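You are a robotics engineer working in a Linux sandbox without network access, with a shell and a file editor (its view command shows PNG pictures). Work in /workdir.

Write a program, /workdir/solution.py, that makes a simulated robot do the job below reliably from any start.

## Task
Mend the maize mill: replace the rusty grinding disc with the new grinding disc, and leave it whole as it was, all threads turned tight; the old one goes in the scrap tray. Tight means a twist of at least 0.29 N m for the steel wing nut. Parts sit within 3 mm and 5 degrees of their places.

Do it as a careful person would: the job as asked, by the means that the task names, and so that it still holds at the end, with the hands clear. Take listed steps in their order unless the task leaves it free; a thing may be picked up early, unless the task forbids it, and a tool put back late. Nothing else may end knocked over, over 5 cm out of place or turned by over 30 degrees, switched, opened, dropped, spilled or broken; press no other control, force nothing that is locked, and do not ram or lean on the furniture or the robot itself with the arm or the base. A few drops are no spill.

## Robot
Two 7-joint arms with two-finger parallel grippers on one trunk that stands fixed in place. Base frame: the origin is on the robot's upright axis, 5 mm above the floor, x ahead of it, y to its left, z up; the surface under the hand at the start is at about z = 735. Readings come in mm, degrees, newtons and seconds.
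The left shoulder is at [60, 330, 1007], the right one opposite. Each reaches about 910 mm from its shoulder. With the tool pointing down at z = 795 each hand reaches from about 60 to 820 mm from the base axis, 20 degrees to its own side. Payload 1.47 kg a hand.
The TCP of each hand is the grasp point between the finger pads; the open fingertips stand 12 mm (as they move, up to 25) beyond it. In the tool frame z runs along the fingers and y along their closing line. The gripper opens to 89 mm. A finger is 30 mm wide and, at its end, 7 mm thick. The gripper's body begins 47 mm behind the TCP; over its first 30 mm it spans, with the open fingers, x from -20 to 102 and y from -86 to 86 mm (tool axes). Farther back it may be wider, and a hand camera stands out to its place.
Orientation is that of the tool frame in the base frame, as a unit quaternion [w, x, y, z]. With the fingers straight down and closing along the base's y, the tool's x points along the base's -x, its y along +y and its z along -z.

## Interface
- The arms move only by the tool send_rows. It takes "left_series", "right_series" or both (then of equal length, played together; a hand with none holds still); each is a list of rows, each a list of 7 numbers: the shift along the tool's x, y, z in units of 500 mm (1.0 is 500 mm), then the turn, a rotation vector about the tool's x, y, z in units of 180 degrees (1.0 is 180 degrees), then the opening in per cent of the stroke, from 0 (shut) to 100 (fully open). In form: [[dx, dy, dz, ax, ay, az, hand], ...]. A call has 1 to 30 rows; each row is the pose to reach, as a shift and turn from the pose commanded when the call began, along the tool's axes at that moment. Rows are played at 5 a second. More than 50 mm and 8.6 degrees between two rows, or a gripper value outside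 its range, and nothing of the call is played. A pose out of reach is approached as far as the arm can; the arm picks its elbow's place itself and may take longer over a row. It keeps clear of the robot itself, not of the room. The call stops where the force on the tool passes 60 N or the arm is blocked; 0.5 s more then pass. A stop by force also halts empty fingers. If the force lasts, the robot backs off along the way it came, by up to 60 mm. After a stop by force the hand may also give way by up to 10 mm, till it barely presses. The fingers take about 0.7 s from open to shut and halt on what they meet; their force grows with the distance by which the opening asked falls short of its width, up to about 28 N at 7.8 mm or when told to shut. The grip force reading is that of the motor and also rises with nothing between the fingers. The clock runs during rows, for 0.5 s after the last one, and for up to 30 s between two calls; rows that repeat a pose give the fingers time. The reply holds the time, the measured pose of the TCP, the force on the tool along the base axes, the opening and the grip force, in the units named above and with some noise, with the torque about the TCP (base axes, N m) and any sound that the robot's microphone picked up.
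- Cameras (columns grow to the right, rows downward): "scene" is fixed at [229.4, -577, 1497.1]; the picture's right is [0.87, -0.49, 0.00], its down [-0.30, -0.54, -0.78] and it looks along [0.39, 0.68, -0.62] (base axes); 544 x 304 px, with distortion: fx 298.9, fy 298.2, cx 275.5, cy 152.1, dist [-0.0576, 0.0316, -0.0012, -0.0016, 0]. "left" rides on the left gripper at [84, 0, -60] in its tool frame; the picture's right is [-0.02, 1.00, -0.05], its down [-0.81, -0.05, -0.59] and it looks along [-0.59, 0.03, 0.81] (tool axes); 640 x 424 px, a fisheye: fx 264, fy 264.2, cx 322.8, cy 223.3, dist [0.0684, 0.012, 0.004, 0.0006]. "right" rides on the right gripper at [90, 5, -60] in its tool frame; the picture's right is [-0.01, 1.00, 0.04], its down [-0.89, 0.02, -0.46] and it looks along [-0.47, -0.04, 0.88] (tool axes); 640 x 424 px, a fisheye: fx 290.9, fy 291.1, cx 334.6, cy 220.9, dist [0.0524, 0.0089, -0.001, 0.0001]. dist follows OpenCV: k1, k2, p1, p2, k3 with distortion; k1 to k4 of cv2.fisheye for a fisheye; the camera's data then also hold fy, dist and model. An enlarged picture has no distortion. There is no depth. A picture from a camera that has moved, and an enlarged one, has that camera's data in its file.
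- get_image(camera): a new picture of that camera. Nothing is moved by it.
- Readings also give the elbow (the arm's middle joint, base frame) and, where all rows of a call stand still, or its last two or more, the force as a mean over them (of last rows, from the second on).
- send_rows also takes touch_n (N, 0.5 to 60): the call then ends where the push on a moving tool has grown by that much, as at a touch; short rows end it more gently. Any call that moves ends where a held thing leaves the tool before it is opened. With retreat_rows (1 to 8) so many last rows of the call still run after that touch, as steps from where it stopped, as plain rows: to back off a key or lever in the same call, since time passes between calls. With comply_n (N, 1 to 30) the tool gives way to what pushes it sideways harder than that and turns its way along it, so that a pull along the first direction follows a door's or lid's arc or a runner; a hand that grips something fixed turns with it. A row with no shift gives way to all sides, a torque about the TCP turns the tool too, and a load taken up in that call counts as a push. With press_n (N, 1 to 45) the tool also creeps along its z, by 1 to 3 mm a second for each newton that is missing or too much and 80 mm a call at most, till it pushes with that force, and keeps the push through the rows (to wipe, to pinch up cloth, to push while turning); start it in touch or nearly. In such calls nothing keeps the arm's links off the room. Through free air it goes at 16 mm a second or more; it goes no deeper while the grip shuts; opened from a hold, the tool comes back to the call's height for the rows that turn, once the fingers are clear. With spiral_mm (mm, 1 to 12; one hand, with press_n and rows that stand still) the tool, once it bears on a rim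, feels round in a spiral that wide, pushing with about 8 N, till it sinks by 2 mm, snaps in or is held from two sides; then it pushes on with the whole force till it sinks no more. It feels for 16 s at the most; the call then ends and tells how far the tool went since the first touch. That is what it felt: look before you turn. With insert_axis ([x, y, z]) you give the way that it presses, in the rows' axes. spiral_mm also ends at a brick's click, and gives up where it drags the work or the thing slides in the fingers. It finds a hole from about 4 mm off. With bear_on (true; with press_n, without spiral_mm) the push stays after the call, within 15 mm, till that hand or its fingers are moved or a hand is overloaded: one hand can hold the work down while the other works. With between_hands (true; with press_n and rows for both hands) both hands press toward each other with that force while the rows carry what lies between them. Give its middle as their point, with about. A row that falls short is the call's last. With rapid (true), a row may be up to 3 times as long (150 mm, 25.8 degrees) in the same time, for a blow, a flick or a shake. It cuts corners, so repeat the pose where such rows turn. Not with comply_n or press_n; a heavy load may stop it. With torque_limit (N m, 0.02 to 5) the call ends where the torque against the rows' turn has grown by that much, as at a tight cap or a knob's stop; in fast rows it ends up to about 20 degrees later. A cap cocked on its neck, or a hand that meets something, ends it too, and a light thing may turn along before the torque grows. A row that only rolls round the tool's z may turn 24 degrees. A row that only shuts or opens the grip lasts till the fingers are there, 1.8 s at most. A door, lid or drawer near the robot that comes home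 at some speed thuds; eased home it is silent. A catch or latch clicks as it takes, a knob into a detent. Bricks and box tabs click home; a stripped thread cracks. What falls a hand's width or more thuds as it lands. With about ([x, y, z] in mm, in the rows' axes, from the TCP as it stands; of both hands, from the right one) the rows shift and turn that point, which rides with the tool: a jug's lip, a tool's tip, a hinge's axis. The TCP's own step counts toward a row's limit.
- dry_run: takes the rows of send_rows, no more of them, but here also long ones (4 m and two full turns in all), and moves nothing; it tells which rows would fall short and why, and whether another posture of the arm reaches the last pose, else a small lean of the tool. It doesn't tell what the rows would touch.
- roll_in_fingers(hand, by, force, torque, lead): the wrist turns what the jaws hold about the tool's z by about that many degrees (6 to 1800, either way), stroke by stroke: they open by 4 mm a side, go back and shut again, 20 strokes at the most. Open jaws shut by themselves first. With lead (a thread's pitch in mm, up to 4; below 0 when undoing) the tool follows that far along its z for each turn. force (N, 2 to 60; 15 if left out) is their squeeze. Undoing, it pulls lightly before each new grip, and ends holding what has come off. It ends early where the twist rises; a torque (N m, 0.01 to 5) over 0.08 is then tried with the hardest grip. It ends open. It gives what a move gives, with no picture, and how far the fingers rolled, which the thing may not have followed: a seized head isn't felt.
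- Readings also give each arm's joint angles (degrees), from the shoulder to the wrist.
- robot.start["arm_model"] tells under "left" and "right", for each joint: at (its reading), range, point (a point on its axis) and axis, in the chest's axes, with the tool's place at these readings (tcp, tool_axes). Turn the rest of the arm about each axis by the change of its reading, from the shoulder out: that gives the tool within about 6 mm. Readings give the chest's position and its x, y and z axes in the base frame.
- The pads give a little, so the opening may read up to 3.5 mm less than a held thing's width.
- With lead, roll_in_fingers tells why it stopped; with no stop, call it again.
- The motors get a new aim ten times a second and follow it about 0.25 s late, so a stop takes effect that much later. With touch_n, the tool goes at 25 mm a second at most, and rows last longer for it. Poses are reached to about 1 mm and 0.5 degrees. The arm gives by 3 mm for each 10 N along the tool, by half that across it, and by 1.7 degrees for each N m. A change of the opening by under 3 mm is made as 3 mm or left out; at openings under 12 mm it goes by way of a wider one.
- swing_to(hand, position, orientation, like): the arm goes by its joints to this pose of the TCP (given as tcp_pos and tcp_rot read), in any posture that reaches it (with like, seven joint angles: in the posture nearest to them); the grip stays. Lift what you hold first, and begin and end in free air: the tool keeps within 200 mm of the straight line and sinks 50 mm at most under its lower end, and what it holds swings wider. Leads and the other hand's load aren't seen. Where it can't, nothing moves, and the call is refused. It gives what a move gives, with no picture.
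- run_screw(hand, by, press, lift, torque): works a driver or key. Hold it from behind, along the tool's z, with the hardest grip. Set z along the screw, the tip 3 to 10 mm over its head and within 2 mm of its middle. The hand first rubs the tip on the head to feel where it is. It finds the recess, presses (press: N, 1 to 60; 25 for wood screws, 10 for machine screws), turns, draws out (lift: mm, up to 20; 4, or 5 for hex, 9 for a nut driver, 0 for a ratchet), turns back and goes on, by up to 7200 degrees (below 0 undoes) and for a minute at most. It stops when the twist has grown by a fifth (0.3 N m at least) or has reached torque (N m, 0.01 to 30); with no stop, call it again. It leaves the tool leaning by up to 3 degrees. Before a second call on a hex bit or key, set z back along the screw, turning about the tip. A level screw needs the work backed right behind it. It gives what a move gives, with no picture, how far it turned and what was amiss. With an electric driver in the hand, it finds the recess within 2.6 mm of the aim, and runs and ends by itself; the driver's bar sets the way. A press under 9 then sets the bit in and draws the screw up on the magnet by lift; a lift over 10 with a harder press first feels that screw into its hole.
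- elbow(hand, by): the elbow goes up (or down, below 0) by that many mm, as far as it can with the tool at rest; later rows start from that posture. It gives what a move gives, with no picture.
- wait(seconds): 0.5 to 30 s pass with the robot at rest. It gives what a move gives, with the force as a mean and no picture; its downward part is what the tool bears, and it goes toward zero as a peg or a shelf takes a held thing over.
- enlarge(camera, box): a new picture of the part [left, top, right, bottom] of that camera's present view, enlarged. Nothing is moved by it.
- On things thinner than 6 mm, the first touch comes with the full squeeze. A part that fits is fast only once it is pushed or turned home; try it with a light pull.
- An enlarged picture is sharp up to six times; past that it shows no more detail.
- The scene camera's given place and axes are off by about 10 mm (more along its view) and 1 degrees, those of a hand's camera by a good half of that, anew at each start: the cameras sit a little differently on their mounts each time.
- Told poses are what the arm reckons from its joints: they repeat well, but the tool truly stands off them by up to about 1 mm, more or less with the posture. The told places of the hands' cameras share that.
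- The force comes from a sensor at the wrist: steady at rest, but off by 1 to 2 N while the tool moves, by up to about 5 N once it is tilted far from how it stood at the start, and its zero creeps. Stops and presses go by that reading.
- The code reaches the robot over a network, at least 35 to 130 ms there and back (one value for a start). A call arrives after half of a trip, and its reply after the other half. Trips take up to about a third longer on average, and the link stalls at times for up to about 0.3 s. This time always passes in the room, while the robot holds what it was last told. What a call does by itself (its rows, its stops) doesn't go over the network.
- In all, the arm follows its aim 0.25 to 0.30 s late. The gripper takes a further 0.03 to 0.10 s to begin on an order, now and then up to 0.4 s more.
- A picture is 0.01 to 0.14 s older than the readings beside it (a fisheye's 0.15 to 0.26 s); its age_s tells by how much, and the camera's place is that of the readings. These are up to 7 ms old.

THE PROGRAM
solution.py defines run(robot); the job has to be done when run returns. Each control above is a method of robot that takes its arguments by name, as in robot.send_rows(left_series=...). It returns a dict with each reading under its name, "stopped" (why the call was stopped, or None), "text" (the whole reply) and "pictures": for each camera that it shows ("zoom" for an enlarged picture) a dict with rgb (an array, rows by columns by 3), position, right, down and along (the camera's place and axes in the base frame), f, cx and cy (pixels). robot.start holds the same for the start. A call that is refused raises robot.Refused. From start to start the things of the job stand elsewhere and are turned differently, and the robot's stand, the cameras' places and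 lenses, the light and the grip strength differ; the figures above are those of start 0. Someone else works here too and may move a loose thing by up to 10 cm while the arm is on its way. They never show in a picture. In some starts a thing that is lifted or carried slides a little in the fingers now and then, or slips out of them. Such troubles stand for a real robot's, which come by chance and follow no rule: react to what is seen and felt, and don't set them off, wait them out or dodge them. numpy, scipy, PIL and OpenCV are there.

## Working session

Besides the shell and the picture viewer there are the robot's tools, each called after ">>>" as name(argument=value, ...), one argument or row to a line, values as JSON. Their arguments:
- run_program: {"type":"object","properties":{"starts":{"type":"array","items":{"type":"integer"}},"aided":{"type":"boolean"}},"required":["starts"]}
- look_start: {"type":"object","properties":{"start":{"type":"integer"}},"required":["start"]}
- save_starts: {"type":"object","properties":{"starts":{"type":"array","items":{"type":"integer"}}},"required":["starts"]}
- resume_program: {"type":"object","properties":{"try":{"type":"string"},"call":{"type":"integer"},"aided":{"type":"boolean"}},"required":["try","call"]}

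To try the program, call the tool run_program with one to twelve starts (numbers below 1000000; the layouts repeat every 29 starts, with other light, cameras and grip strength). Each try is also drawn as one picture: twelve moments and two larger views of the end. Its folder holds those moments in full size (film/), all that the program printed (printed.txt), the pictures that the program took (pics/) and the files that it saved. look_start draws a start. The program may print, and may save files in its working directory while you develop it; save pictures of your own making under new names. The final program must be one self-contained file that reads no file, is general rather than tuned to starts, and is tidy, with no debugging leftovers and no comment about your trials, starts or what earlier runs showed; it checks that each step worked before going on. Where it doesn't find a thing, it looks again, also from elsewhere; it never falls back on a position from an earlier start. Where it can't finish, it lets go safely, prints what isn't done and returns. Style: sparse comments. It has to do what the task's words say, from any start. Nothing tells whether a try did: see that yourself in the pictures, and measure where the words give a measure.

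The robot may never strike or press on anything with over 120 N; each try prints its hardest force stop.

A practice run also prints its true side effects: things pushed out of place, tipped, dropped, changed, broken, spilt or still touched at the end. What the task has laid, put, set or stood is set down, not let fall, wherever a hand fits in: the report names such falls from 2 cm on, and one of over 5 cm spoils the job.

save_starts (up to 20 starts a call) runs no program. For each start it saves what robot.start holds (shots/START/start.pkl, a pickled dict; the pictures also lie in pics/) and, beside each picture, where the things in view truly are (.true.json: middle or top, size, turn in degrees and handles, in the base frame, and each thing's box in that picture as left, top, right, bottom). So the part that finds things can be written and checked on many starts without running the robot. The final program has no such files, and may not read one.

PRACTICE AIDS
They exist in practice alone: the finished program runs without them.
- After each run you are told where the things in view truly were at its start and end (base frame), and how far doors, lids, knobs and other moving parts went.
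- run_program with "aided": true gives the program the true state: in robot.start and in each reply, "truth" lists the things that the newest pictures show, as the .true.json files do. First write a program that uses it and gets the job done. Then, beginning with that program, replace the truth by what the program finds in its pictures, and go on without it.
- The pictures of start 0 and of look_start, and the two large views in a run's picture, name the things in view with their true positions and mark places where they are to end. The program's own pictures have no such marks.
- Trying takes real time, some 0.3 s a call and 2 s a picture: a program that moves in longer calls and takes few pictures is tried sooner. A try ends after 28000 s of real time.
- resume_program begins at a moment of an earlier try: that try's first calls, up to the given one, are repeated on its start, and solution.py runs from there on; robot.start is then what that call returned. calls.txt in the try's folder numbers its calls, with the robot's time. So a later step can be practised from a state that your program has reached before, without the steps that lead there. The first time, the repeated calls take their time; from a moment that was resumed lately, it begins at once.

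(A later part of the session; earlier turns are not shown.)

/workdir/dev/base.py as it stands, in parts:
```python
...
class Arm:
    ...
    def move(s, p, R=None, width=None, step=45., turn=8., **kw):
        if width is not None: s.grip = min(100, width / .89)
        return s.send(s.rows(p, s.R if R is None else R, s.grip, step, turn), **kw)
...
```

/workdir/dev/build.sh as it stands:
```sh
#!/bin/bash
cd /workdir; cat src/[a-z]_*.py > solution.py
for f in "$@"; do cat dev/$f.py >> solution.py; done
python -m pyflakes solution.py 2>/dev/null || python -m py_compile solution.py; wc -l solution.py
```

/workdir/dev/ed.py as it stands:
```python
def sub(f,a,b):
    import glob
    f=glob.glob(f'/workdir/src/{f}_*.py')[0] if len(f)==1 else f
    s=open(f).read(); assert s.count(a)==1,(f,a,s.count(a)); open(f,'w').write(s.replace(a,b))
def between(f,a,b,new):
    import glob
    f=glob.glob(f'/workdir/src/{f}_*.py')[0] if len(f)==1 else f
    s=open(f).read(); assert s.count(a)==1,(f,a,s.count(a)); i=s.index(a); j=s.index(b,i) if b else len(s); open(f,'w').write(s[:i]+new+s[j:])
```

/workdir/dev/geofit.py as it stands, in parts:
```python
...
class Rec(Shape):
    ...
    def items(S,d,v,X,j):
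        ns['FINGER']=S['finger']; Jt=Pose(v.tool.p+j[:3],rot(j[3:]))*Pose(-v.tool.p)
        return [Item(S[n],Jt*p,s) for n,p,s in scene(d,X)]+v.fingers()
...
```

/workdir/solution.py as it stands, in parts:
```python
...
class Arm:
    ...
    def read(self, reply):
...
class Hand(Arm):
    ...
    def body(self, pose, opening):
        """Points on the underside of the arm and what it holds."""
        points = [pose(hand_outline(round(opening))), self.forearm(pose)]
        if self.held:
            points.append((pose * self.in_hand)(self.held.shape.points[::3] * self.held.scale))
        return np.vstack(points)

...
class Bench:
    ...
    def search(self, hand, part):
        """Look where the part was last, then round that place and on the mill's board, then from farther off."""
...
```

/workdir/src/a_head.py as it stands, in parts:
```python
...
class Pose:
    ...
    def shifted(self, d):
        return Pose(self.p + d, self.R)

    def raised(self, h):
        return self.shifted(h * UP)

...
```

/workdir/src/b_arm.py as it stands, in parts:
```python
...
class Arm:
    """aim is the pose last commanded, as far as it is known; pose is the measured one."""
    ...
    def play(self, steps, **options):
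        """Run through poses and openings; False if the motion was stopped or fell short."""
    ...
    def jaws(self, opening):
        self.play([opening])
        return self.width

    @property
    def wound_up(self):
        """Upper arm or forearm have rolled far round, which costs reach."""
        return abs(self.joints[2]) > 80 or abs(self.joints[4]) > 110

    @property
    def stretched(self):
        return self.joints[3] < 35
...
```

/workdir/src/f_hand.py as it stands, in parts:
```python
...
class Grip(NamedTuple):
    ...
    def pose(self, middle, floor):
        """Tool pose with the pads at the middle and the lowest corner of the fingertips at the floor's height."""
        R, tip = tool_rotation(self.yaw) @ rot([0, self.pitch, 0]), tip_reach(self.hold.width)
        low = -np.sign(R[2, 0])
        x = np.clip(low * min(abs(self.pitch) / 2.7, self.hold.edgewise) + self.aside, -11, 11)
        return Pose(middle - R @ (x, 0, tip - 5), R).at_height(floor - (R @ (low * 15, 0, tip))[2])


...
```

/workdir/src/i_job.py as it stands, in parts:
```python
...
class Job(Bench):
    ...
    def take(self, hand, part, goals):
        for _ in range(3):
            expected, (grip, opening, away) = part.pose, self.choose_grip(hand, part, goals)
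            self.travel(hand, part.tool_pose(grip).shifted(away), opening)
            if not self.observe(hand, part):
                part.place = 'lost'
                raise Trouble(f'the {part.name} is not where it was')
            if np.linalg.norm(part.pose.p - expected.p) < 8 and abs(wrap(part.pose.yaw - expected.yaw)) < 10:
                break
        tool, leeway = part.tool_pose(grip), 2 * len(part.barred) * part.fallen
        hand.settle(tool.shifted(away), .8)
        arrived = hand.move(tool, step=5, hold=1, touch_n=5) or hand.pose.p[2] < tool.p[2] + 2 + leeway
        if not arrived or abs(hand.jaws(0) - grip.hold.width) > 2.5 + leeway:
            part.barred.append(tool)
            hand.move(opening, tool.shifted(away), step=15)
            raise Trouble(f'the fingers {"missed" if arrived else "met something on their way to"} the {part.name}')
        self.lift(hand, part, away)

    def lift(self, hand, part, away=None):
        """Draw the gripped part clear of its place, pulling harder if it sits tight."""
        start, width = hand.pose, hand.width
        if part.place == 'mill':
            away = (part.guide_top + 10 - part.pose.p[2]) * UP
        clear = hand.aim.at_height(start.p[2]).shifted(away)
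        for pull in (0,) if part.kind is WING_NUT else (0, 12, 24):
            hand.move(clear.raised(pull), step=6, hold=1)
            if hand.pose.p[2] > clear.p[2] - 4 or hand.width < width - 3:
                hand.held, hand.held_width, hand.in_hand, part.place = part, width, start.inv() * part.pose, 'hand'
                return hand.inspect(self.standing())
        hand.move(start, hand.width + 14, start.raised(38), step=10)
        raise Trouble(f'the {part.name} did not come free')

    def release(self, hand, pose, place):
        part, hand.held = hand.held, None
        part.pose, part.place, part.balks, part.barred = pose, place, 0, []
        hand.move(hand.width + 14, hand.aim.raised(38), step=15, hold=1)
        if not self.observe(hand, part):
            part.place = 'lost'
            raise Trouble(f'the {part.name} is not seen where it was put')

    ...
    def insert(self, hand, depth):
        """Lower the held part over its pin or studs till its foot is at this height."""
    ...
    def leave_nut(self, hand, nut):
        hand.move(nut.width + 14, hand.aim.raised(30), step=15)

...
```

```bash
cd /workdir && python - <<'E'
L=[l.split() for l in open('runs/037_start441/calls.txt')]
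out=[];prev=0
for n,t,_,k in [l[:4] for l in L]:
    t=float(t); d=t-prev; prev=t
    out.append({'send_rows':'%.1f'%d,'enlarge':'\n[%s@%d]Z'%(n,t),'get_image':'I','swing_to':'S','elbow':'E'}[k])
s=' '.join(out).split('\n')
print(' '.join(x.strip() for x in s))
E
```

```text
I S 1.0 I 1.6 [6@4]Z 1.5 [8@6]Z 1.5 [10@7]Z S 1.0 I S 1.0 I S 1.1 I 1.6 [21@24]Z 1.4 [23@26]Z 1.4 [25@27]Z S 1.1 I S 1.0 I 14.9 2.6 2.8 0.8 6.5 1.3 1.8 [39@68]Z I 3.4 1.3 [43@73]Z I 3.5 1.2 1.8 [48@79]Z I 3.7 1.2 [52@84]Z I 13.2 1.5 [56@99]Z 4.7 1.7 [59@105]Z 7.9 1.2 [62@115]Z 2.6 1.0 1.2 1.1 1.0 1.6 1.2 3.3 1.6 1.4 1.2 [74@132]Z 3.8 1.0 1.3 1.0 1.6 1.6 2.4 3.0 1.1 2.4 3.0 1.8 2.4 3.0 1.1 2.4 3.4 1.8 2.4 3.0 1.6 2.4 1.4 0.9 3.0 1.6 2.4 1.4 0.8 3.0 1.6 2.4 1.4 0.8 3.1 1.7 2.5 1.4 1.2 [114@210]Z 4.8 1.9 [117@217]Z 2.8 2.2 1.9 1.8 [122@226]Z 3.6 1.2 [125@230]Z 2.6 1.0 1.2 1.0 1.6 1.5 4.0 2.0 3.7 1.2 [136@250]Z 2.4 1.0 1.3 1.0 1.0 1.6 1.6 2.6 6.0 1.6 3.2 1.4 1.1 3.2 6.0 1.6 3.2 1.4 1.6 3.2 6.0 1.1 3.2 1.4 1.8 3.2 6.1 1.8 3.2 1.4 1.0 3.2 6.3 1.7 3.3 1.4 1.2 3.2 6.0 1.0 3.3 1.4 1.8 3.2 6.0 1.0 3.2 1.4 1.6 3.2 6.1 1.5 3.3 1.4 0.8 2.3 1.7 3.3 1.4 0.8 6.0 1.8 3.2 1.4 0.8 1.9 1.2 3.2 1.4 0.9 6.0 1.2 3.2 1.6 0.8 1.9 1.2 3.2 1.5 1.2 [217@446]Z 6.2 2.0 [220@454]Z 4.1 2.0 1.9 [224@462]Z 4.3 1.2 [227@468]Z 1.1 2.4 1.2 2.4 [232@475]Z 5.3 1.9 [235@482]Z 2.9 2.3 1.7 1.9 [240@491]Z 4.8 1.2 [243@497]Z 1.0 2.5 1.2 1.6 [248@504]Z 4.5 1.7 [251@510]Z 2.8 2.2 2.0 1.8 [256@519]Z 3.2 1.2 [259@523]Z 1.3 2.4 1.8 2.2 [264@531]Z 5.2 1.8 [267@538]Z 3.3 2.2 1.8 1.8 [272@547]Z 5.3 E 1.0 5.4 2.4 [278@563]Z 1.5 1.0 2.4 1.2 2.3 [284@571]Z 6.5 1.1 I 2.5 2.2 [290@584]Z 3.2 2.0 2.1 1.8 [295@593]Z 3.0 1.0 I 3.8 1.0 4.3 2.4 [303@608]Z 1.4 1.0 2.4 1.0 2.2 [309@616]Z 6.2 1.3 [312@624]Z 3.6 [314@628]Z I 1.1 1.0 1.0 3.8 1.8 [321@639]Z 3.6 1.7 [324@644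]Z 1.1 2.4 1.1 2.2 [329@651]Z 5.3 1.0 [332@658]Z 3.0 [334@661]Z I 1.1 1.0 1.0 1.7 8.0 0.8 2.2 [343@678]Z 3.4 1.4 [346@683]Z 1.9 2.4 1.1 2.2 [351@691]Z 6.1 1.1 [354@698]Z 3.3 [356@701]Z I 1.1 1.0 1.0 4.0 1.8 [363@712]Z 2.8 1.8 [366@717]Z 3.2 1.2 [369@722]Z 8.5 1.3 I [373@732]Z 4.5 1.2 I [377@737]Z 4.5 1.2 I [381@743]Z 4.8 2.0 [384@750]Z 4.8 1.6 [387@756]Z 5.7 1.2 [390@763]Z 1.5 1.1 1.0 2.4 1.8 2.2 [397@774]Z 5.1 1.0 [400@780]Z 3.0 [402@783]Z I 1.2 1.0 1.0 1.7 5.6 1.5 1.8 [411@799]Z 1.8 1.2 [414@802]Z 1.7 1.0 1.2 1.6 1.0 2.0 3.1 1.7 2.5 3.0 1.6 2.4 3.0 1.0 2.4 3.1 1.5 2.4 3.5 1.6 2.4 3.0 1.8 3.2 3.0 1.0 2.4 3.1 1.2 2.4 3.0 1.6 2.4 3.0 1.1 2.4 3.0 1.1 2.4 3.0 1.8 1.4 1.4 1.5 1.2 [460@897]Z 4.1 1.0 1.2 1.0 1.0 1.6 1.3 1.4 1.1 2.1 1.2 1.2 1.2 1.2 1.2 1.3 1.2 1.2 2.8 4.4 1.8 [482@931]Z 1.6 2.5 1.7 2.3 [487@939]Z 5.9 1.0 [490@946]Z 3.1 [492@950]Z I 1.2 1.0 1.0 1.9 1.8 [499@958]Z 1.8 1.3 [502@961]Z 1.7 1.0 1.2 1.6 1.6 1.6 1.4 1.6 3.2 6.1 1.7 3.2 1.5 1.2 3.2 6.0 1.6 3.2 1.5 1.0 3.2 6.4 1.6 3.2 1.4 2.4 3.3 6.8 1.0 3.2 1.9 1.0 3.2 6.5 1.7 3.2 1.4 1.6 3.2 6.5 1.2 3.2 1.4 1.6 3.2 6.5 1.7 3.3 1.8 1.8 3.2 6.1 1.6 3.3 1.8 1.0 3.2 6.5 1.1 3.2 1.8 1.8 3.2 6.4 1.1 3.2 1.8 1.0 3.3 6.4 1.0 3.2 1.9 1.8 3.2 6.4 2.4 2.7 2.3 1.4 1.2 [584@1184]Z 3.9 1.0 1.3 1.0 1.6 1.2 1.2 1.2 1.3 1.2 1.2 1.2 1.2 1.3 1.2 1.2 1.2 1.8 2.5 1.2 [605@1213]Z 2.6 1.1 1.2 1.0 1.0 1.6 1.3 1.4 0.9 1.2 1.3 1.2 1.2 1.2 1.2 1.3 1.2 1.2 1.6 4.3 1.0 1.2 1.1
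```

```bash
cd /workdir && cat > dev/probe.py <<'E'
def run(robot):
    print(robot.start['stopped'], '|', ' / '.join(l for l in robot.start['text'].split('\n') if not l.startswith(('right_', 'chest'))))
E
cp dev/probe.py solution.py
```

```text
(no output)
```

>>> resume_program(
  try="037_start441",
  call=484,
)

```text
start 441: the program ran to its end; ended at 916 s after 0 calls; force stops 2, the hardest at 74 N; side effects: the hand isn't clear of cm pad; picture: runs/039_start441/film.png
truly, at the start (base frame, mm): new grinding disc middle [394.0, 127.0, 759.0], turned 134.0 degrees; brass thrust cup middle [641.0, 69.0, 885.0], turned -85.0 degrees; mill bridge middle [641.0, 69.0, 910.0], turned -85.0 degrees; steel wing nut middle [576.0, 63.0, 915.0], turned 107.0 degrees; steel wing nut middle [706.0, 74.0, 914.0], turned -147.0 degrees; rusty grinding disc middle [641.0, 69.0, 866.0], turned -85.0 degrees; scrap top [651.0, -250.0, 753.0], turned -71.0 degrees; toilet roll middle [553.0, 300.0, 796.0], turned -65.0 degrees
truly, at the end (base frame, mm): new grinding disc middle [394.0, 127.0, 759.0], turned 134.0 degrees; brass thrust cup middle [641.0, 69.0, 885.0], turned -85.0 degrees; mill bridge middle [550.0, 435.0, 760.0], turned 90.0 degrees; steel wing nut middle [485.0, 200.0, 758.0], turned -91.0 degrees; steel wing nut middle [494.0, -80.0, 758.0], turned -121.0 degrees; rusty grinding disc middle [641.0, 69.0, 866.0], turned -85.0 degrees; scrap top [651.0, -250.0, 753.0], turned -71.0 degrees; scrap tray middle [651.0, -250.0, 763.0], turned -71.0 degrees; toilet roll middle [559.0, 312.0, 796.0], turned -70.0 degrees; leaflet middle [799.0, 387.0, 878.0], turned -72.0 degrees; corn cob in its husk middle [1014.0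, -227.0, 774.0], turned 109.0 degrees
stopped in row 2 (left hand): the force on the tool changed by as much as was asked; the commanded pose now lies on the row's line, as far along as the tool got | time_s: 916.2 / left_tcp_pos: [675.7, 10.4, 822.0] / left_tcp_rot: [-0.014, 0.572, 0.82, 0.013] / left_ft_force: [0.0, 0.6, 4.2] / left_moment: [-0.08, 0.23, -0.05] / left_grip_width: 59.6 / left_grasp_force: 1.0 / left_joint angles: [54.3, 87.5, -98.4, 48.1, 91.6, 98.6, 116.2] / left_elbow: [272.9, 123.1, 1028.0] / left joints allow a turn about the tool's z of: [290.0, -50.0] / stops so far: 2, the hardest at 74 N / stopped in row 2 (left hand): the force on the tool changed by as much as was asked; the commanded pose now lies on the row's line, as far along as the tool got
```

```bash
cd /workdir && dev/build.sh && cmp solution.py dev/solution_v5.py && python - <<'E'
import glob,re,collections
kinds=collections.Counter(); leave=collections.Counter(); rel=collections.Counter(); ex=[]
for f in sorted(glob.glob('runs/0*/log.txt')):
    L=open(f).read().split('\n'); t0=0; last=''
    for i,l in enumerate(L):
        m=re.match(r' *([\d.]+) +(\d+) +(.*)',l)
        if not m: continue
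        t=float(m.group(1)); body=m.group(3)
        if body.startswith('. '):
            s=re.search(r'stopped[^:]*: ([^;/]*)',body)
            if s:
                k=re.sub(r'[\d.]+','#',s.group(1))[:60]; kinds[k]+=1
                if 'as was asked' not in k and 'torque' not in k and 'twist' not in k: ex.append((f[5:-8],t,k,last[:40],re.sub(r' m \[.*','',body)[:110]))
            if last.startswith('twist') and ' 3  [' in body and float(re.search(r' w ([\d.]+)',body).group(1))>20: leave[round(t-t0,1)]+=1
            if last.startswith('= inserted'): rel[round(t-t0,1)]+=1
        t0=t; last=body
print(kinds); print('leave',sorted(leave.items())); print('release',sorted(rel.items()))
for e in ex:
    if 'left the tool' not in e[2]: print(*e)
E
```

```text
1866 solution.py
Counter({'the force on the tool changed by as much as was asked': 975, 'the torque grew by the amount asked': 288, 'it sank and bears again, or is held from two sides': 67, 'the held thing left the tool': 60, 'the force on the tool passed its limit at # N (the readings ': 16, 'the arm was blocked (hand on something outside)': 5, 'the arm was blocked (forearm on something outside)': 5, 'the arm was blocked (hand on the other arm)': 2, 'the arm was blocked': 1})
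leave [(1.5, 11), (1.6, 74), (1.7, 32), (1.8, 17), (1.9, 3), (2.0, 6), (2.1, 11), (2.2, 2), (2.3, 2), (2.4, 4), (2.5, 4), (2.7, 2)]
release [(1.6, 1), (1.7, 18), (1.8, 163), (1.9, 77), (2.0, 6), (2.1, 3), (2.2, 13), (2.3, 9), (2.4, 1), (2.6, 1), (2.7, 2), (3.1, 1), (6.0, 1)]
009_start16 597.6 it sank and bears again, or is held from two sides . send l 6 {'touch_n': 5} [555.7, 122.2, . send l 3 {'press_n': 10, 'spiral_mm': 3} [555.1, 121.3, 922.5] w 39.7 f [-0.5, -0.2, 0.1]
009_start16 763.2 it sank and bears again, or is held from two sides . send l 6 {'touch_n': 5} [684.5, 130.3, . send l 3 {'press_n': 10, 'spiral_mm': 3} [683.3, 130.2, 922.6] w 39.7 f [0.2, 0.5, 0.6]
009_start24 624.5 it sank and bears again, or is held from two sides . send l 7 {'touch_n': 5} [570.6, 1.1, 9 . send l 3 {'press_n': 10, 'spiral_mm': 3} [569.0, 1.2, 897.1] w 24.4 f [-0.5, -0.1, 0.5]
009_start7 602.0 it sank and bears again, or is held from two sides . send l 5 {'touch_n': 5} [511.0, 31.6,  . send l 3 {'press_n': 10, 'spiral_mm': 3} [510.6, 32.1, 923.9] w 40.0 f [0.4, 0.2, -0.2]
010_start106 578.0 it sank and bears again, or is held from two sides . send l 6 {'touch_n': 5} [562.3, 42.2,  . send l 3 {'press_n': 10, 'spiral_mm': 3} [562.1, 42.7, 930.6] w 40.5 f [0.9, 0.0, 0.8]
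010_start106 719.5 it sank and bears again, or is held from two sides . send l 5 {'touch_n': 5} [694.4, 46.0,  . send l 3 {'press_n': 10, 'spiral_mm': 3} [693.6, 45.2, 931.6] w 40.5 f [0.1, -0.5, 0.7]
010_start109 489.4 it sank and bears again, or is held from two sides . send l 7 {'touch_n': 5} [600.4, 143.9, . send l 3 {'press_n': 10, 'spiral_mm': 3} [598.9, 144.5, 885.3] w 22.1 f [0.7, 0.4, -0.4]
010_start39 682.0 it sank and bears again, or is held from two sides . send l 7 {'touch_n': 5} [627.8, 64.3,  . send l 3 {'press_n': 10, 'spiral_mm': 3} [626.4, 64.9, 914.9] w 25.6 f [0.7, 0.0, -0.1]
010_start4 838.9 it sank and bears again, or is held from two sides . send l 6 {'touch_n': 5} [710.1, 97.7,  . send l 3 {'press_n': 10, 'spiral_mm': 3} [710.4, 97.1, 940.3] w 41.1 f [1.0, -1.4, 1.0]
012_start105 199.4 the arm was blocked (hand on something outside) . send l 19  [542.2, 655.8, 963.7] w 40. . send l 7  [541.2, 657.4, 826.2] w 40.9 f [0.3, 0.0, -0.3]
012_start105 204.0 the arm was blocked (hand on something outside) . send l 3  [540.5, 655.9, 841.5] w 40.9 . send l 3  [540.4, 655.7, 816.1] w 40.9 f [0.7, 0.4, -0.4]
012_start105 207.2 the arm was blocked (hand on something outside) . send l 3  [540.7, 655.8, 830.1] w 40.9 . send l 3  [540.2, 655.7, 815.7] w 40.9 f [0.8, 0.2, -0.2]
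012_start109 221.4 the arm was blocked (forearm on something outside) . send l 12  [468.7, -123.5, 1129.4] w 3 . send l 13  [469.5, -122.4, 814.2] w 38.7 f [-1.5, 2.3, 0.0]
012_start109 224.7 the arm was blocked (forearm on something outside) . send l 3  [468.0, -124.2, 829.1] w 38. . send l 3  [468.2, -123.9, 804.6] w 38.7 f [-1.2, 2.0, -0.2]
012_start112 234.9 the arm was blocked . send l 19  [431.2, -91.5, 969.6] w 40. . send l 7  [430.3, -91.7, 835.9] w 40.3 f [-3.8, 0.2, 3.3]
012_start112 239.3 the arm was blocked (forearm on something outside) . send l 3  [431.9, -91.9, 851.4] w 40.3 . send l 3  [431.6, -91.8, 830.0] w 40.3 f [-3.7, 0.2, 3.2]
012_start112 242.6 the arm was blocked (forearm on something outside) . send l 3  [432.8, -91.5, 844.6] w 40.3 . send l 3  [432.1, -91.3, 827.8] w 40.3 f [-4.3, 0.0, 3.3]
014_start118 592.4 the arm was blocked (forearm on something outside) . send l 1  [439.9, -92.1, 776.7] w 52.8 . send l 3  [433.6, -94.4, 774.8] w 52.8 f [-0.5, 0.5, 0.0]
015_start119 781.1 it sank and bears again, or is held from two sides . send l 6 {'touch_n': 5} [637.6, 12.0,  . send l 3 {'press_n': 10, 'spiral_mm': 3} [635.2, 12.3, 896.8] w 21.9 f [-0.3, -0.2, 0.2]
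015_start119 1007.9 it sank and bears again, or is held from two sides . send l 6 {'touch_n': 5} [701.0, 5.7, 9 . send l 3 {'press_n': 10, 'spiral_mm': 3} [699.1, 5.4, 939.8] w 38.7 f [0.1, 0.2, 0.0]
015_start121 720.1 it sank and bears again, or is held from two sides . send l 7 {'touch_n': 5} [653.6, 107.2, . send l 3 {'press_n': 10, 'spiral_mm': 3} [652.1, 107.1, 897.5] w 23.1 f [-0.2, -0.5, 0.6]
015_start121 780.0 it sank and bears again, or is held from two sides . send l 6 {'touch_n': 5} [588.7, 108.7, . send l 3 {'press_n': 10, 'spiral_mm': 3} [587.5, 108.7, 934.1] w 40.8 f [-0.1, -0.1, 0.0]
015_start122 803.1 it sank and bears again, or is held from two sides . send l 7 {'touch_n': 5} [641.7, 68.2,  . send l 3 {'press_n': 10, 'spiral_mm': 3} [640.6, 68.3, 906.3] w 22.9 f [1.3, 0.6, -0.3]
015_start125 622.7 it sank and bears again, or is held from two sides . send l 6 {'touch_n': 5} [535.8, 129.1, . send l 3 {'press_n': 10, 'spiral_mm': 3} [534.5, 129.3, 943.0] w 42.5 f [0.2, 0.2, 1.1]
015_start127 585.9 it sank and bears again, or is held from two sides . send l 16 {'touch_n': 5} [643.8, 135.2 . send l 3 {'press_n': 10, 'spiral_mm': 3} [642.9, 135.4, 946.9] w 6.0 f [0.4, -0.2, -0.6]
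015_start128 535.9 it sank and bears again, or is held from two sides . send l 7 {'touch_n': 5} [599.7, 86.4,  . send l 3 {'press_n': 10, 'spiral_mm': 3} [597.4, 86.9, 901.3] w 24.0 f [0.7, -0.2, 0.0]
015_start130 547.8 it sank and bears again, or is held from two sides . send l 7 {'touch_n': 5} [628.7, 106.3, . send l 3 {'press_n': 10, 'spiral_mm': 3} [626.1, 107.0, 887.7] w 22.4 f [0.4, 0.3, 0.7]
015_start130 579.2 it sank and bears again, or is held from two sides . send l 15 {'touch_n': 5} [627.0, 107.0 . send l 3 {'press_n': 10, 'spiral_mm': 3} [631.5, 107.1, 954.7] w 5.8 f [1.1, -0.3, 0.2]
015_start130 587.9 it sank and bears again, or is held from two sides . send l 11 {'touch_n': 5} [631.6, 107.1 . send l 3 {'press_n': 10, 'spiral_mm': 3} [630.0, 107.3, 930.2] w 5.8 f [0.0, -0.1, -1.4]
015_start130 598.9 it sank and bears again, or is held from two sides . send l 3 {'touch_n': 5} [629.9, 107.4, . send l 3 {'press_n': 10, 'spiral_mm': 3} [626.1, 107.3, 925.8] w 5.8 f [1.1, 0.2, -1.2]
015_start130 615.8 it sank and bears again, or is held from two sides . send l 15 {'touch_n': 5} [627.2, 106.9 . send l 3 {'press_n': 20, 'spiral_mm': 3} [633.2, 107.2, 952.0] w 5.8 f [-0.3, -0.3, -1.7]
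015_start130 621.8 it sank and bears again, or is held from two sides . send l 11 {'touch_n': 5} [633.2, 107.3 . send l 3 {'press_n': 20, 'spiral_mm': 3} [631.2, 108.3, 934.8] w 5.8 f [-1.0, 1.2, 0.1]
015_start130 626.5 it sank and bears again, or is held from two sides . send l 5 {'touch_n': 5} [631.2, 108.5, . send l 3 {'press_n': 20, 'spiral_mm': 3} [628.8, 107.5, 925.6] w 5.8 f [-0.8, 0.4, 0.9]
015_start130 665.6 it sank and bears again, or is held from two sides . send l 6 {'touch_n': 5} [564.2, 112.1, . send l 3 {'press_n': 10, 'spiral_mm': 3} [562.3, 113.8, 923.4] w 39.7 f [1.1, -0.3, 1.0]
015_start131 732.7 it sank and bears again, or is held from two sides . send l 5 {'touch_n': 5} [579.8, 98.4,  . send l 3 {'press_n': 10, 'spiral_mm': 3} [578.4, 99.8, 937.3] w 41.6 f [0.5, -0.4, 1.2]
015_start131 880.7 it sank and bears again, or is held from two sides . send l 6 {'touch_n': 5} [714.7, 97.3,  . send l 3 {'press_n': 10, 'spiral_mm': 3} [713.9, 97.3, 939.0] w 41.6 f [0.0, 0.4, 1.5]
015_start133 523.8 it sank and bears again, or is held from two sides . send l 7 {'touch_n': 5} [596.1, 166.7, . send l 3 {'press_n': 10, 'spiral_mm': 3} [595.2, 166.2, 906.3] w 23.6 f [-0.5, 0.6, 0.8]
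018_start26 628.4 the force on the tool passed its limit at # N (the readings  . send l 14  [434.5, 457.1, 882.4] w 88. . send l 4  [434.8, 455.5, 856.3] w 88.8 f [-0.3, 1.0, 3.1]
018_start26 631.5 the force on the tool passed its limit at # N (the readings  . send l 4  [435.1, 456.4, 870.4] w 88.8 . send l 3  [435.3, 456.7, 856.2] w 89.2 f [0.6, 0.8, 3.2]
018_start26 634.6 the force on the tool passed its limit at # N (the readings  . send l 4  [435.0, 456.8, 870.0] w 88.8 . send l 3  [435.6, 456.9, 856.2] w 89.2 f [0.7, 0.0, 2.8]
020_start23 712.4 the force on the tool passed its limit at # N (the readings  . send l 16  [524.7, 111.0, 947.4] w 40. . send l 4  [525.3, 111.6, 901.1] w 40.5 f [-2.7, 1.2, 1.3]
020_start23 715.6 the force on the tool passed its limit at # N (the readings  . send l 4  [526.5, 111.3, 915.5] w 40.5 . send l 3  [526.5, 111.0, 901.4] w 40.7 f [-2.0, 0.7, 2.5]
020_start23 718.8 the force on the tool passed its limit at # N (the readings  . send l 4  [525.9, 111.6, 916.3] w 40.5 . send l 3  [526.2, 111.7, 901.5] w 40.7 f [-2.1, 1.1, 2.9]
024_start320 852.8 it sank and bears again, or is held from two sides . send l 6 {'touch_n': 5} [716.7, 16.7,  . send l 3 {'press_n': 10, 'spiral_mm': 3} [716.5, 17.3, 951.1] w 41.6 f [0.8, -0.4, 1.0]
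024_start321 526.7 it sank and bears again, or is held from two sides . send l 6 {'touch_n': 5} [580.3, 210.0, . send l 3 {'press_n': 10, 'spiral_mm': 3} [578.9, 210.4, 897.3] w 22.4 f [0.6, -0.4, 1.0]
024_start321 586.4 it sank and bears again, or is held from two sides . send l 6 {'touch_n': 5} [514.7, 207.2, . send l 3 {'press_n': 10, 'spiral_mm': 3} [513.3, 206.4, 932.3] w 39.5 f [0.0, -0.3, 0.4]
024_start321 753.9 it sank and bears again, or is held from two sides . send l 6 {'touch_n': 5} [647.0, 216.0, . send l 3 {'press_n': 10, 'spiral_mm': 3} [644.0, 214.9, 933.8] w 40.0 f [0.1, 0.4, 0.7]
024_start322 667.5 the force on the tool passed its limit at # N (the readings  > travel left [777.6 544.1 862.1] . send l 30  [351.6, -288.1, 998.7] w 5.6 f [1.1, -0.1, -4.6]
024_start322 670.0 the force on the tool passed its limit at # N (the readings  . send l 1  [348.4, -287.0, 1006.2] w 5. . send l 30  [359.1, -237.3, 999.9] w 5.6 f [-3.1, 2.2, -4.0]
024_start322 672.5 the force on the tool passed its limit at # N (the readings  . send l 1  [354.4, -239.4, 1007.0] w 5. . send l 30  [364.6, -201.9, 1008.4] w 5.6 f [-0.1, -1.5, -4.0]
024_start322 675.0 the force on the tool passed its limit at # N (the readings  > travel left [777.6 544.1 862.1] . send l 30  [375.4, -163.9, 1021.7] w 5.6 f [-1.5, 0.2, -5.4]
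024_start322 677.5 the force on the tool passed its limit at # N (the readings  . send l 1  [372.0, -165.8, 1029.7] w 5. . send l 30  [382.8, -129.8, 1035.9] w 5.6 f [-0.8, -0.2, -3.8]
024_start322 680.0 the force on the tool passed its limit at # N (the readings  . send l 1  [381.1, -130.0, 1044.6] w 5. . send l 30  [392.8, -95.0, 1050.5] w 5.6 f [-0.9, 0.1, -4.7]
024_start322 682.5 the force on the tool passed its limit at # N (the readings  > travel left [777.6 544.1 862.1] . send l 29  [402.0, -65.8, 1065.1] w 5.6 f [-0.4, 1.7, -4.7]
024_start322 684.9 the force on the tool passed its limit at # N (the readings  . send l 1  [401.2, -66.4, 1073.6] w 5.6 . send l 28  [412.4, -40.6, 1080.0] w 5.6 f [-0.1, -0.2, -4.6]
024_start322 687.3 the force on the tool passed its limit at # N (the readings  . send l 1  [412.7, -40.3, 1088.4] w 5.6 . send l 26  [424.7, -15.9, 1094.0] w 5.6 f [-1.8, 0.5, -5.8]
024_start322 690.0 the force on the tool passed its limit at # N (the readings  > travel left [777.6 544.1 862.1] . send l 27  [435.2, 4.5, 1106.1] w 5.6 f [-2.1, -1.4, -6.7]
024_start322 692.8 the arm was blocked (hand on the other arm) . send l 1  [433.5, 4.2, 1114.6] w 5.6 f . send l 26  [442.7, 16.1, 1110.8] w 5.6 f [1.6, -3.6, -6.4]
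024_start322 695.6 the arm was blocked (hand on the other arm) . send l 1  [441.1, 16.6, 1120.3] w 5.6  . send l 25  [452.2, 26.5, 1117.6] w 5.6 f [2.8, -3.8, -4.5]
024_start324 697.9 it sank and bears again, or is held from two sides . send l 7 {'touch_n': 5} [653.6, 107.5, . send l 3 {'press_n': 10, 'spiral_mm': 3} [653.2, 107.6, 898.5] w 22.8 f [-1.6, -0.8, -1.0]
024_start324 757.7 it sank and bears again, or is held from two sides . send l 6 {'touch_n': 5} [587.2, 110.4, . send l 3 {'press_n': 10, 'spiral_mm': 3} [586.5, 108.9, 934.6] w 40.9 f [0.6, -0.3, 1.2]
024_start325 644.2 it sank and bears again, or is held from two sides . send l 7 {'touch_n': 5} [642.0, 69.8,  . send l 3 {'press_n': 10, 'spiral_mm': 3} [639.6, 70.2, 908.7] w 22.8 f [0.8, -0.4, 0.6]
024_start327 1018.6 it sank and bears again, or is held from two sides . send l 7 {'touch_n': 5} [639.0, 101.2, . send l 3 {'press_n': 10, 'spiral_mm': 3} [638.1, 101.6, 907.6] w 24.8 f [-1.0, -0.1, 1.6]
024_start327 1053.8 it sank and bears again, or is held from two sides . send l 17 {'touch_n': 5} [634.6, 101.8 . send l 3 {'press_n': 10, 'spiral_mm': 3} [636.4, 102.1, 957.2] w 6.5 f [-1.2, -0.1, 1.3]
024_start327 1089.0 it sank and bears again, or is held from two sides . send l 6 {'touch_n': 5} [569.1, 108.1, . send l 3 {'press_n': 10, 'spiral_mm': 3} [566.9, 109.7, 946.5] w 44.0 f [-0.8, -0.9, 2.2]
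024_start328 615.0 it sank and bears again, or is held from two sides . send l 7 {'touch_n': 5} [603.8, 122.7, . send l 3 {'press_n': 10, 'spiral_mm': 3} [601.7, 122.6, 905.0] w 24.4 f [0.3, -0.5, 1.0]
024_start341 553.0 it sank and bears again, or is held from two sides . send l 6 {'touch_n': 5} [538.7, 145.9, . send l 3 {'press_n': 10, 'spiral_mm': 3} [537.6, 146.3, 919.5] w 38.9 f [1.0, 0.1, 0.6]
024_start342 528.5 it sank and bears again, or is held from two sides . send l 6 {'touch_n': 5} [540.1, 125.6, . send l 3 {'press_n': 10, 'spiral_mm': 3} [539.5, 126.0, 935.7] w 39.2 f [-1.9, -0.7, -0.3]
025_start344 664.9 it sank and bears again, or is held from two sides . send l 7 {'touch_n': 5} [634.1, 49.2,  . send l 3 {'press_n': 10, 'spiral_mm': 3} [633.3, 49.8, 907.3] w 22.8 f [-0.5, -0.4, 0.0]
025_start344 735.8 it sank and bears again, or is held from two sides . send l 6 {'touch_n': 5} [569.3, 51.5,  . send l 3 {'press_n': 10, 'spiral_mm': 3} [569.0, 51.9, 942.6] w 40.5 f [-0.1, 0.5, 0.1]
025_start347 658.3 it sank and bears again, or is held from two sides . send l 7 {'touch_n': 5} [627.4, -28.0, . send l 3 {'press_n': 10, 'spiral_mm': 3} [627.0, -27.1, 891.7] w 23.3 f [0.4, -0.3, 0.1]
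025_start347 727.7 it sank and bears again, or is held from two sides . send l 6 {'touch_n': 5} [563.0, -20.0, . send l 3 {'press_n': 10, 'spiral_mm': 3} [561.0, -20.2, 928.6] w 40.8 f [1.8, -0.1, 1.1]
025_start347 895.0 it sank and bears again, or is held from two sides . send l 6 {'touch_n': 5} [694.9, -35.5, . send l 3 {'press_n': 10, 'spiral_mm': 3} [693.8, -35.1, 931.2] w 40.8 f [0.1, 0.2, 0.7]
025_start351 854.0 it sank and bears again, or is held from two sides . send l 7 {'touch_n': 5} [639.6, 10.0,  . send l 3 {'press_n': 10, 'spiral_mm': 3} [636.0, 12.5, 897.9] w 22.4 f [0.2, 0.5, 0.2]
025_start355 559.8 it sank and bears again, or is held from two sides . send l 7 {'touch_n': 5} [576.0, 31.4,  . send l 3 {'press_n': 10, 'spiral_mm': 3} [574.5, 32.3, 888.9] w 22.3 f [0.2, -0.8, 0.4]
025_start358 667.9 it sank and bears again, or is held from two sides . send l 7 {'touch_n': 5} [628.2, 65.5,  . send l 3 {'press_n': 10, 'spiral_mm': 3} [628.0, 65.8, 912.2] w 25.6 f [0.4, 0.0, -0.3]
025_start363 726.4 it sank and bears again, or is held from two sides . send l 7 {'touch_n': 5} [646.4, 98.2,  . send l 3 {'press_n': 10, 'spiral_mm': 3} [647.1, 98.3, 897.5] w 23.6 f [-0.2, -0.2, -0.5]
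025_start363 797.0 it sank and bears again, or is held from two sides . send l 6 {'touch_n': 5} [579.7, 98.4,  . send l 3 {'press_n': 10, 'spiral_mm': 3} [579.9, 100.1, 933.7] w 41.5 f [-0.3, -0.2, 1.0]
033_start140 997.9 the arm was blocked (hand on something outside) . send l 2  [519.0, 244.2, 799.8] w 60.3 . send l 9 {'touch_n': 5} [519.2, 243.7, 766.8] w 60.3 f [0.0, -0.5, -0.9]
033_start142 708.7 it sank and bears again, or is held from two sides . send l 7 {'touch_n': 5} [618.4, 130.2, . send l 3 {'press_n': 10, 'spiral_mm': 3} [617.6, 129.9, 895.8] w 22.4 f [-0.1, 0.0, 0.0]
033_start142 1059.4 it sank and bears again, or is held from two sides . send l 6 {'touch_n': 5} [553.6, 133.3, . send l 3 {'press_n': 10, 'spiral_mm': 3} [553.4, 133.8, 932.3] w 40.0 f [0.3, 0.4, 0.2]
033_start145 426.0 the arm was blocked (hand on something outside) . send l 2  [459.7, -14.3, 802.0] w 62.1 . send l 9 {'touch_n': 5} [451.9, -16.2, 796.8] w 62.1 f [0.0, 0.2, 0.3]
033_start146 868.8 it sank and bears again, or is held from two sides . send l 14 {'touch_n': 5} [649.1, 14.4, . send l 3 {'press_n': 10, 'spiral_mm': 3} [649.4, 14.0, 894.8] w 33.1 f [0.1, 0.2, -1.9]
033_start149 1134.3 it sank and bears again, or is held from two sides . send l 6 {'touch_n': 5} [575.8, 83.4,  . send l 3 {'press_n': 10, 'spiral_mm': 3} [575.3, 84.0, 938.1] w 41.3 f [0.1, 0.7, 0.2]
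033_start150 849.9 it sank and bears again, or is held from two sides . send l 3 {'touch_n': 5} [652.9, 107.6, . send l 3 {'press_n': 10, 'spiral_mm': 3} [651.2, 108.8, 884.8] w 32.5 f [1.9, -1.5, -1.2]
033_start150 864.1 it sank and bears again, or is held from two sides . send l 2 {'touch_n': 5} [651.2, 108.8, . send l 3 {'press_n': 10, 'spiral_mm': 3} [652.1, 108.5, 883.3] w 32.5 f [2.1, -0.8, -1.4]
036_start141 842.7 it sank and bears again, or is held from two sides . send l 7 {'touch_n': 5} [633.6, 49.0,  . send l 3 {'press_n': 10, 'spiral_mm': 3} [632.9, 48.9, 904.2] w 22.9 f [0.0, 0.7, 0.2]
036_start141 948.1 it sank and bears again, or is held from two sides . send l 6 {'touch_n': 5} [568.3, 51.7,  . send l 3 {'press_n': 10, 'spiral_mm': 3} [567.3, 52.1, 941.8] w 40.3 f [0.2, -0.2, 0.6]
036_start143 710.8 it sank and bears again, or is held from two sides . send l 7 {'touch_n': 5} [618.3, 74.9,  . send l 3 {'press_n': 10, 'spiral_mm': 3} [618.1, 75.4, 905.2] w 24.9 f [-0.9, 0.3, 0.3]
036_start150 976.3 it sank and bears again, or is held from two sides . send l 14 {'touch_n': 5} [652.4, 108.7 . send l 3 {'press_n': 10, 'spiral_mm': 3} [652.9, 108.3, 882.8] w 32.5 f [0.9, -1.6, -0.8]
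036_start150 1018.0 it sank and bears again, or is held from two sides . send l 7 {'touch_n': 5} [653.2, 109.0, . send l 3 {'press_n': 10, 'spiral_mm': 3} [651.7, 108.2, 896.7] w 23.2 f [-0.6, -0.3, 1.9]
036_start151 855.9 it sank and bears again, or is held from two sides . send l 6 {'touch_n': 5} [576.9, 63.7,  . send l 3 {'press_n': 10, 'spiral_mm': 3} [575.2, 62.9, 942.4] w 40.0 f [0.5, 0.6, 1.2]
038_start438 996.1 it sank and bears again, or is held from two sides . send l 7 {'touch_n': 5} [635.3, 10.5,  . send l 3 {'press_n': 10, 'spiral_mm': 3} [634.1, 11.0, 897.6] w 21.9 f [-1.6, -0.1, 1.6]
038_start438 1263.1 it sank and bears again, or is held from two sides . send l 6 {'touch_n': 5} [699.7, 3.1, 9 . send l 3 {'press_n': 10, 'spiral_mm': 3} [699.5, 4.1, 937.9] w 39.3 f [-0.5, -0.6, 1.9]
038_start441 718.0 it sank and bears again, or is held from two sides . send l 7 {'touch_n': 5} [641.1, 66.8,  . send l 3 {'press_n': 10, 'spiral_mm': 3} [639.8, 67.0, 907.2] w 22.8 f [0.3, 0.7, 0.1]
038_start441 1102.8 it sank and bears again, or is held from two sides . send l 6 {'touch_n': 5} [706.9, 74.0,  . send l 3 {'press_n': 10, 'spiral_mm': 3} [706.4, 73.4, 943.1] w 40.0 f [0.5, -0.5, 0.0]
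```

```bash
cd /workdir && grep -B7 "TROUBLE the far wing nut did not come off" runs/038_start438/log.txt | head -8 | sed 's/  */ /g; s/, /,/g' | cut -c1-260; grep -c "out of reach" runs/038_start4*/log.txt runs/036_start*/log.txt | tr '\n' ' '
```

```text
 599.5 271 . send l 13 {'torque_limit': 0.14} [697.9,2.6,937.2] w 38.4 f [-1.6,0.4,0.1] m [0.0,-0.11,-0.02] q [33,51,-8,47,0,74,31] 
 601.0 272 . send l 4 [698.0,2.8,939.7] w 38.4 f [-0.7,0.2,-0.2] m [0.0,-0.14,-0.02] q [33,51,-8,47,0,74,31] 
 601.9 273 . send l 1 [698.0,2.8,936.6] w 38.4 f [-0.9,0.3,-0.1] m [0.01,-0.1,-0.01] q [33,51,-8,48,0,73,31] 
 608.1 274 . send l 27 [700.0,6.9,936.5] w 52.8 f [-0.8,0.0,0.0] m [0.03,-0.14,0.01] q [12,53,26,48,-14,74,-146] 
 609.9 275 . send l 1 [700.1,7.0,936.5] w 38.4 f [-0.8,0.0,0.1] m [0.05,-0.14,0.02] q [12,53,26,48,-14,74,-146] 
 613.3 276 . send l 13 {'torque_limit': 0.14} [695.8,2.7,936.4] w 14.4 f [-6.4,1.0,0.7] m [0.08,0.07,-0.01] q [26,51,6,47,-12,75,-54] / stopped in row 13 (left hand): the held thing left the tool; the commanded pose is now the measured one
 615.8 277 . send l 3 [697.8,2.8,966.1] w 52.8 f [-0.6,-0.3,-0.4] m [0.07,-0.11,-0.01] q [27,52,6,40,-12,80,-55] 
 615.8 277 TROUBLE the far wing nut did not come off
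runs/038_start438/log.txt:0 runs/038_start440/log.txt:0 runs/038_start441/log.txt:0 runs/036_start140/log.txt:0 runs/036_start141/log.txt:0 runs/036_start143/log.txt:0 runs/036_start145/log.txt:0 runs/036_start149/log.txt:0 runs/036_start150/log.txt:4 runs/036_start151/log.txt:0 runs/036_start152/log.txt:0 
```

```bash
cd /workdir && python - <<'E'
import sys; sys.path.insert(0,'dev')
from ed import *
sub('b','''        self.play([opening])
        return self.width
''','''        self.play([opening])
        return self.width

    def let_go(self, opening, retreat):
        """Open, and back off only once the fingers have followed."""
        for _ in range(3):
            if self.jaws(opening) > opening - 8:
                break
        self.move(retreat, step=15, hold=1)
''')
sub('i','hand.move(opening, tool.shifted(away), step=15)','hand.let_go(opening, tool.shifted(away))')
sub('i','''        hand.move(start, hand.width + 14, start.raised(38), step=10)
''','''        hand.move(start, step=10)
        hand.let_go(hand.width + 14, start.raised(38))
''')
sub('i','hand.move(hand.width + 14, hand.aim.raised(38), step=15, hold=1)','hand.let_go(hand.width + 14, hand.aim.raised(38))')
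sub('i','hand.move(nut.width + 14, hand.aim.raised(30), step=15)','hand.let_go(nut.width + 14, hand.aim.raised(30))')
E
cat > dev/stops.py <<'E'


# ---- development: report force stops and slow fingers
import traceback
_read = Arm.read
def read(self, reply):
    _read(self, reply)
    if self.stopped and ('passed its limit' in self.stopped or 'blocked' in self.stopped):
        print('STOP', reply['time_s'], '>'.join('%s:%d' % (f.name, f.lineno) for f in traceback.extract_stack()[-7:-2]), self.pose.p, self.width, self.force, self.stopped[:170])
Arm.read = read
_jaws = Arm.jaws
def jaws(self, opening):
    w = _jaws(self, opening)
    if w < opening - 8: print('SLOW', opening, w)
    return w
Arm.jaws = jaws
E
dev/build.sh stops
```

```text
1890 solution.py
```

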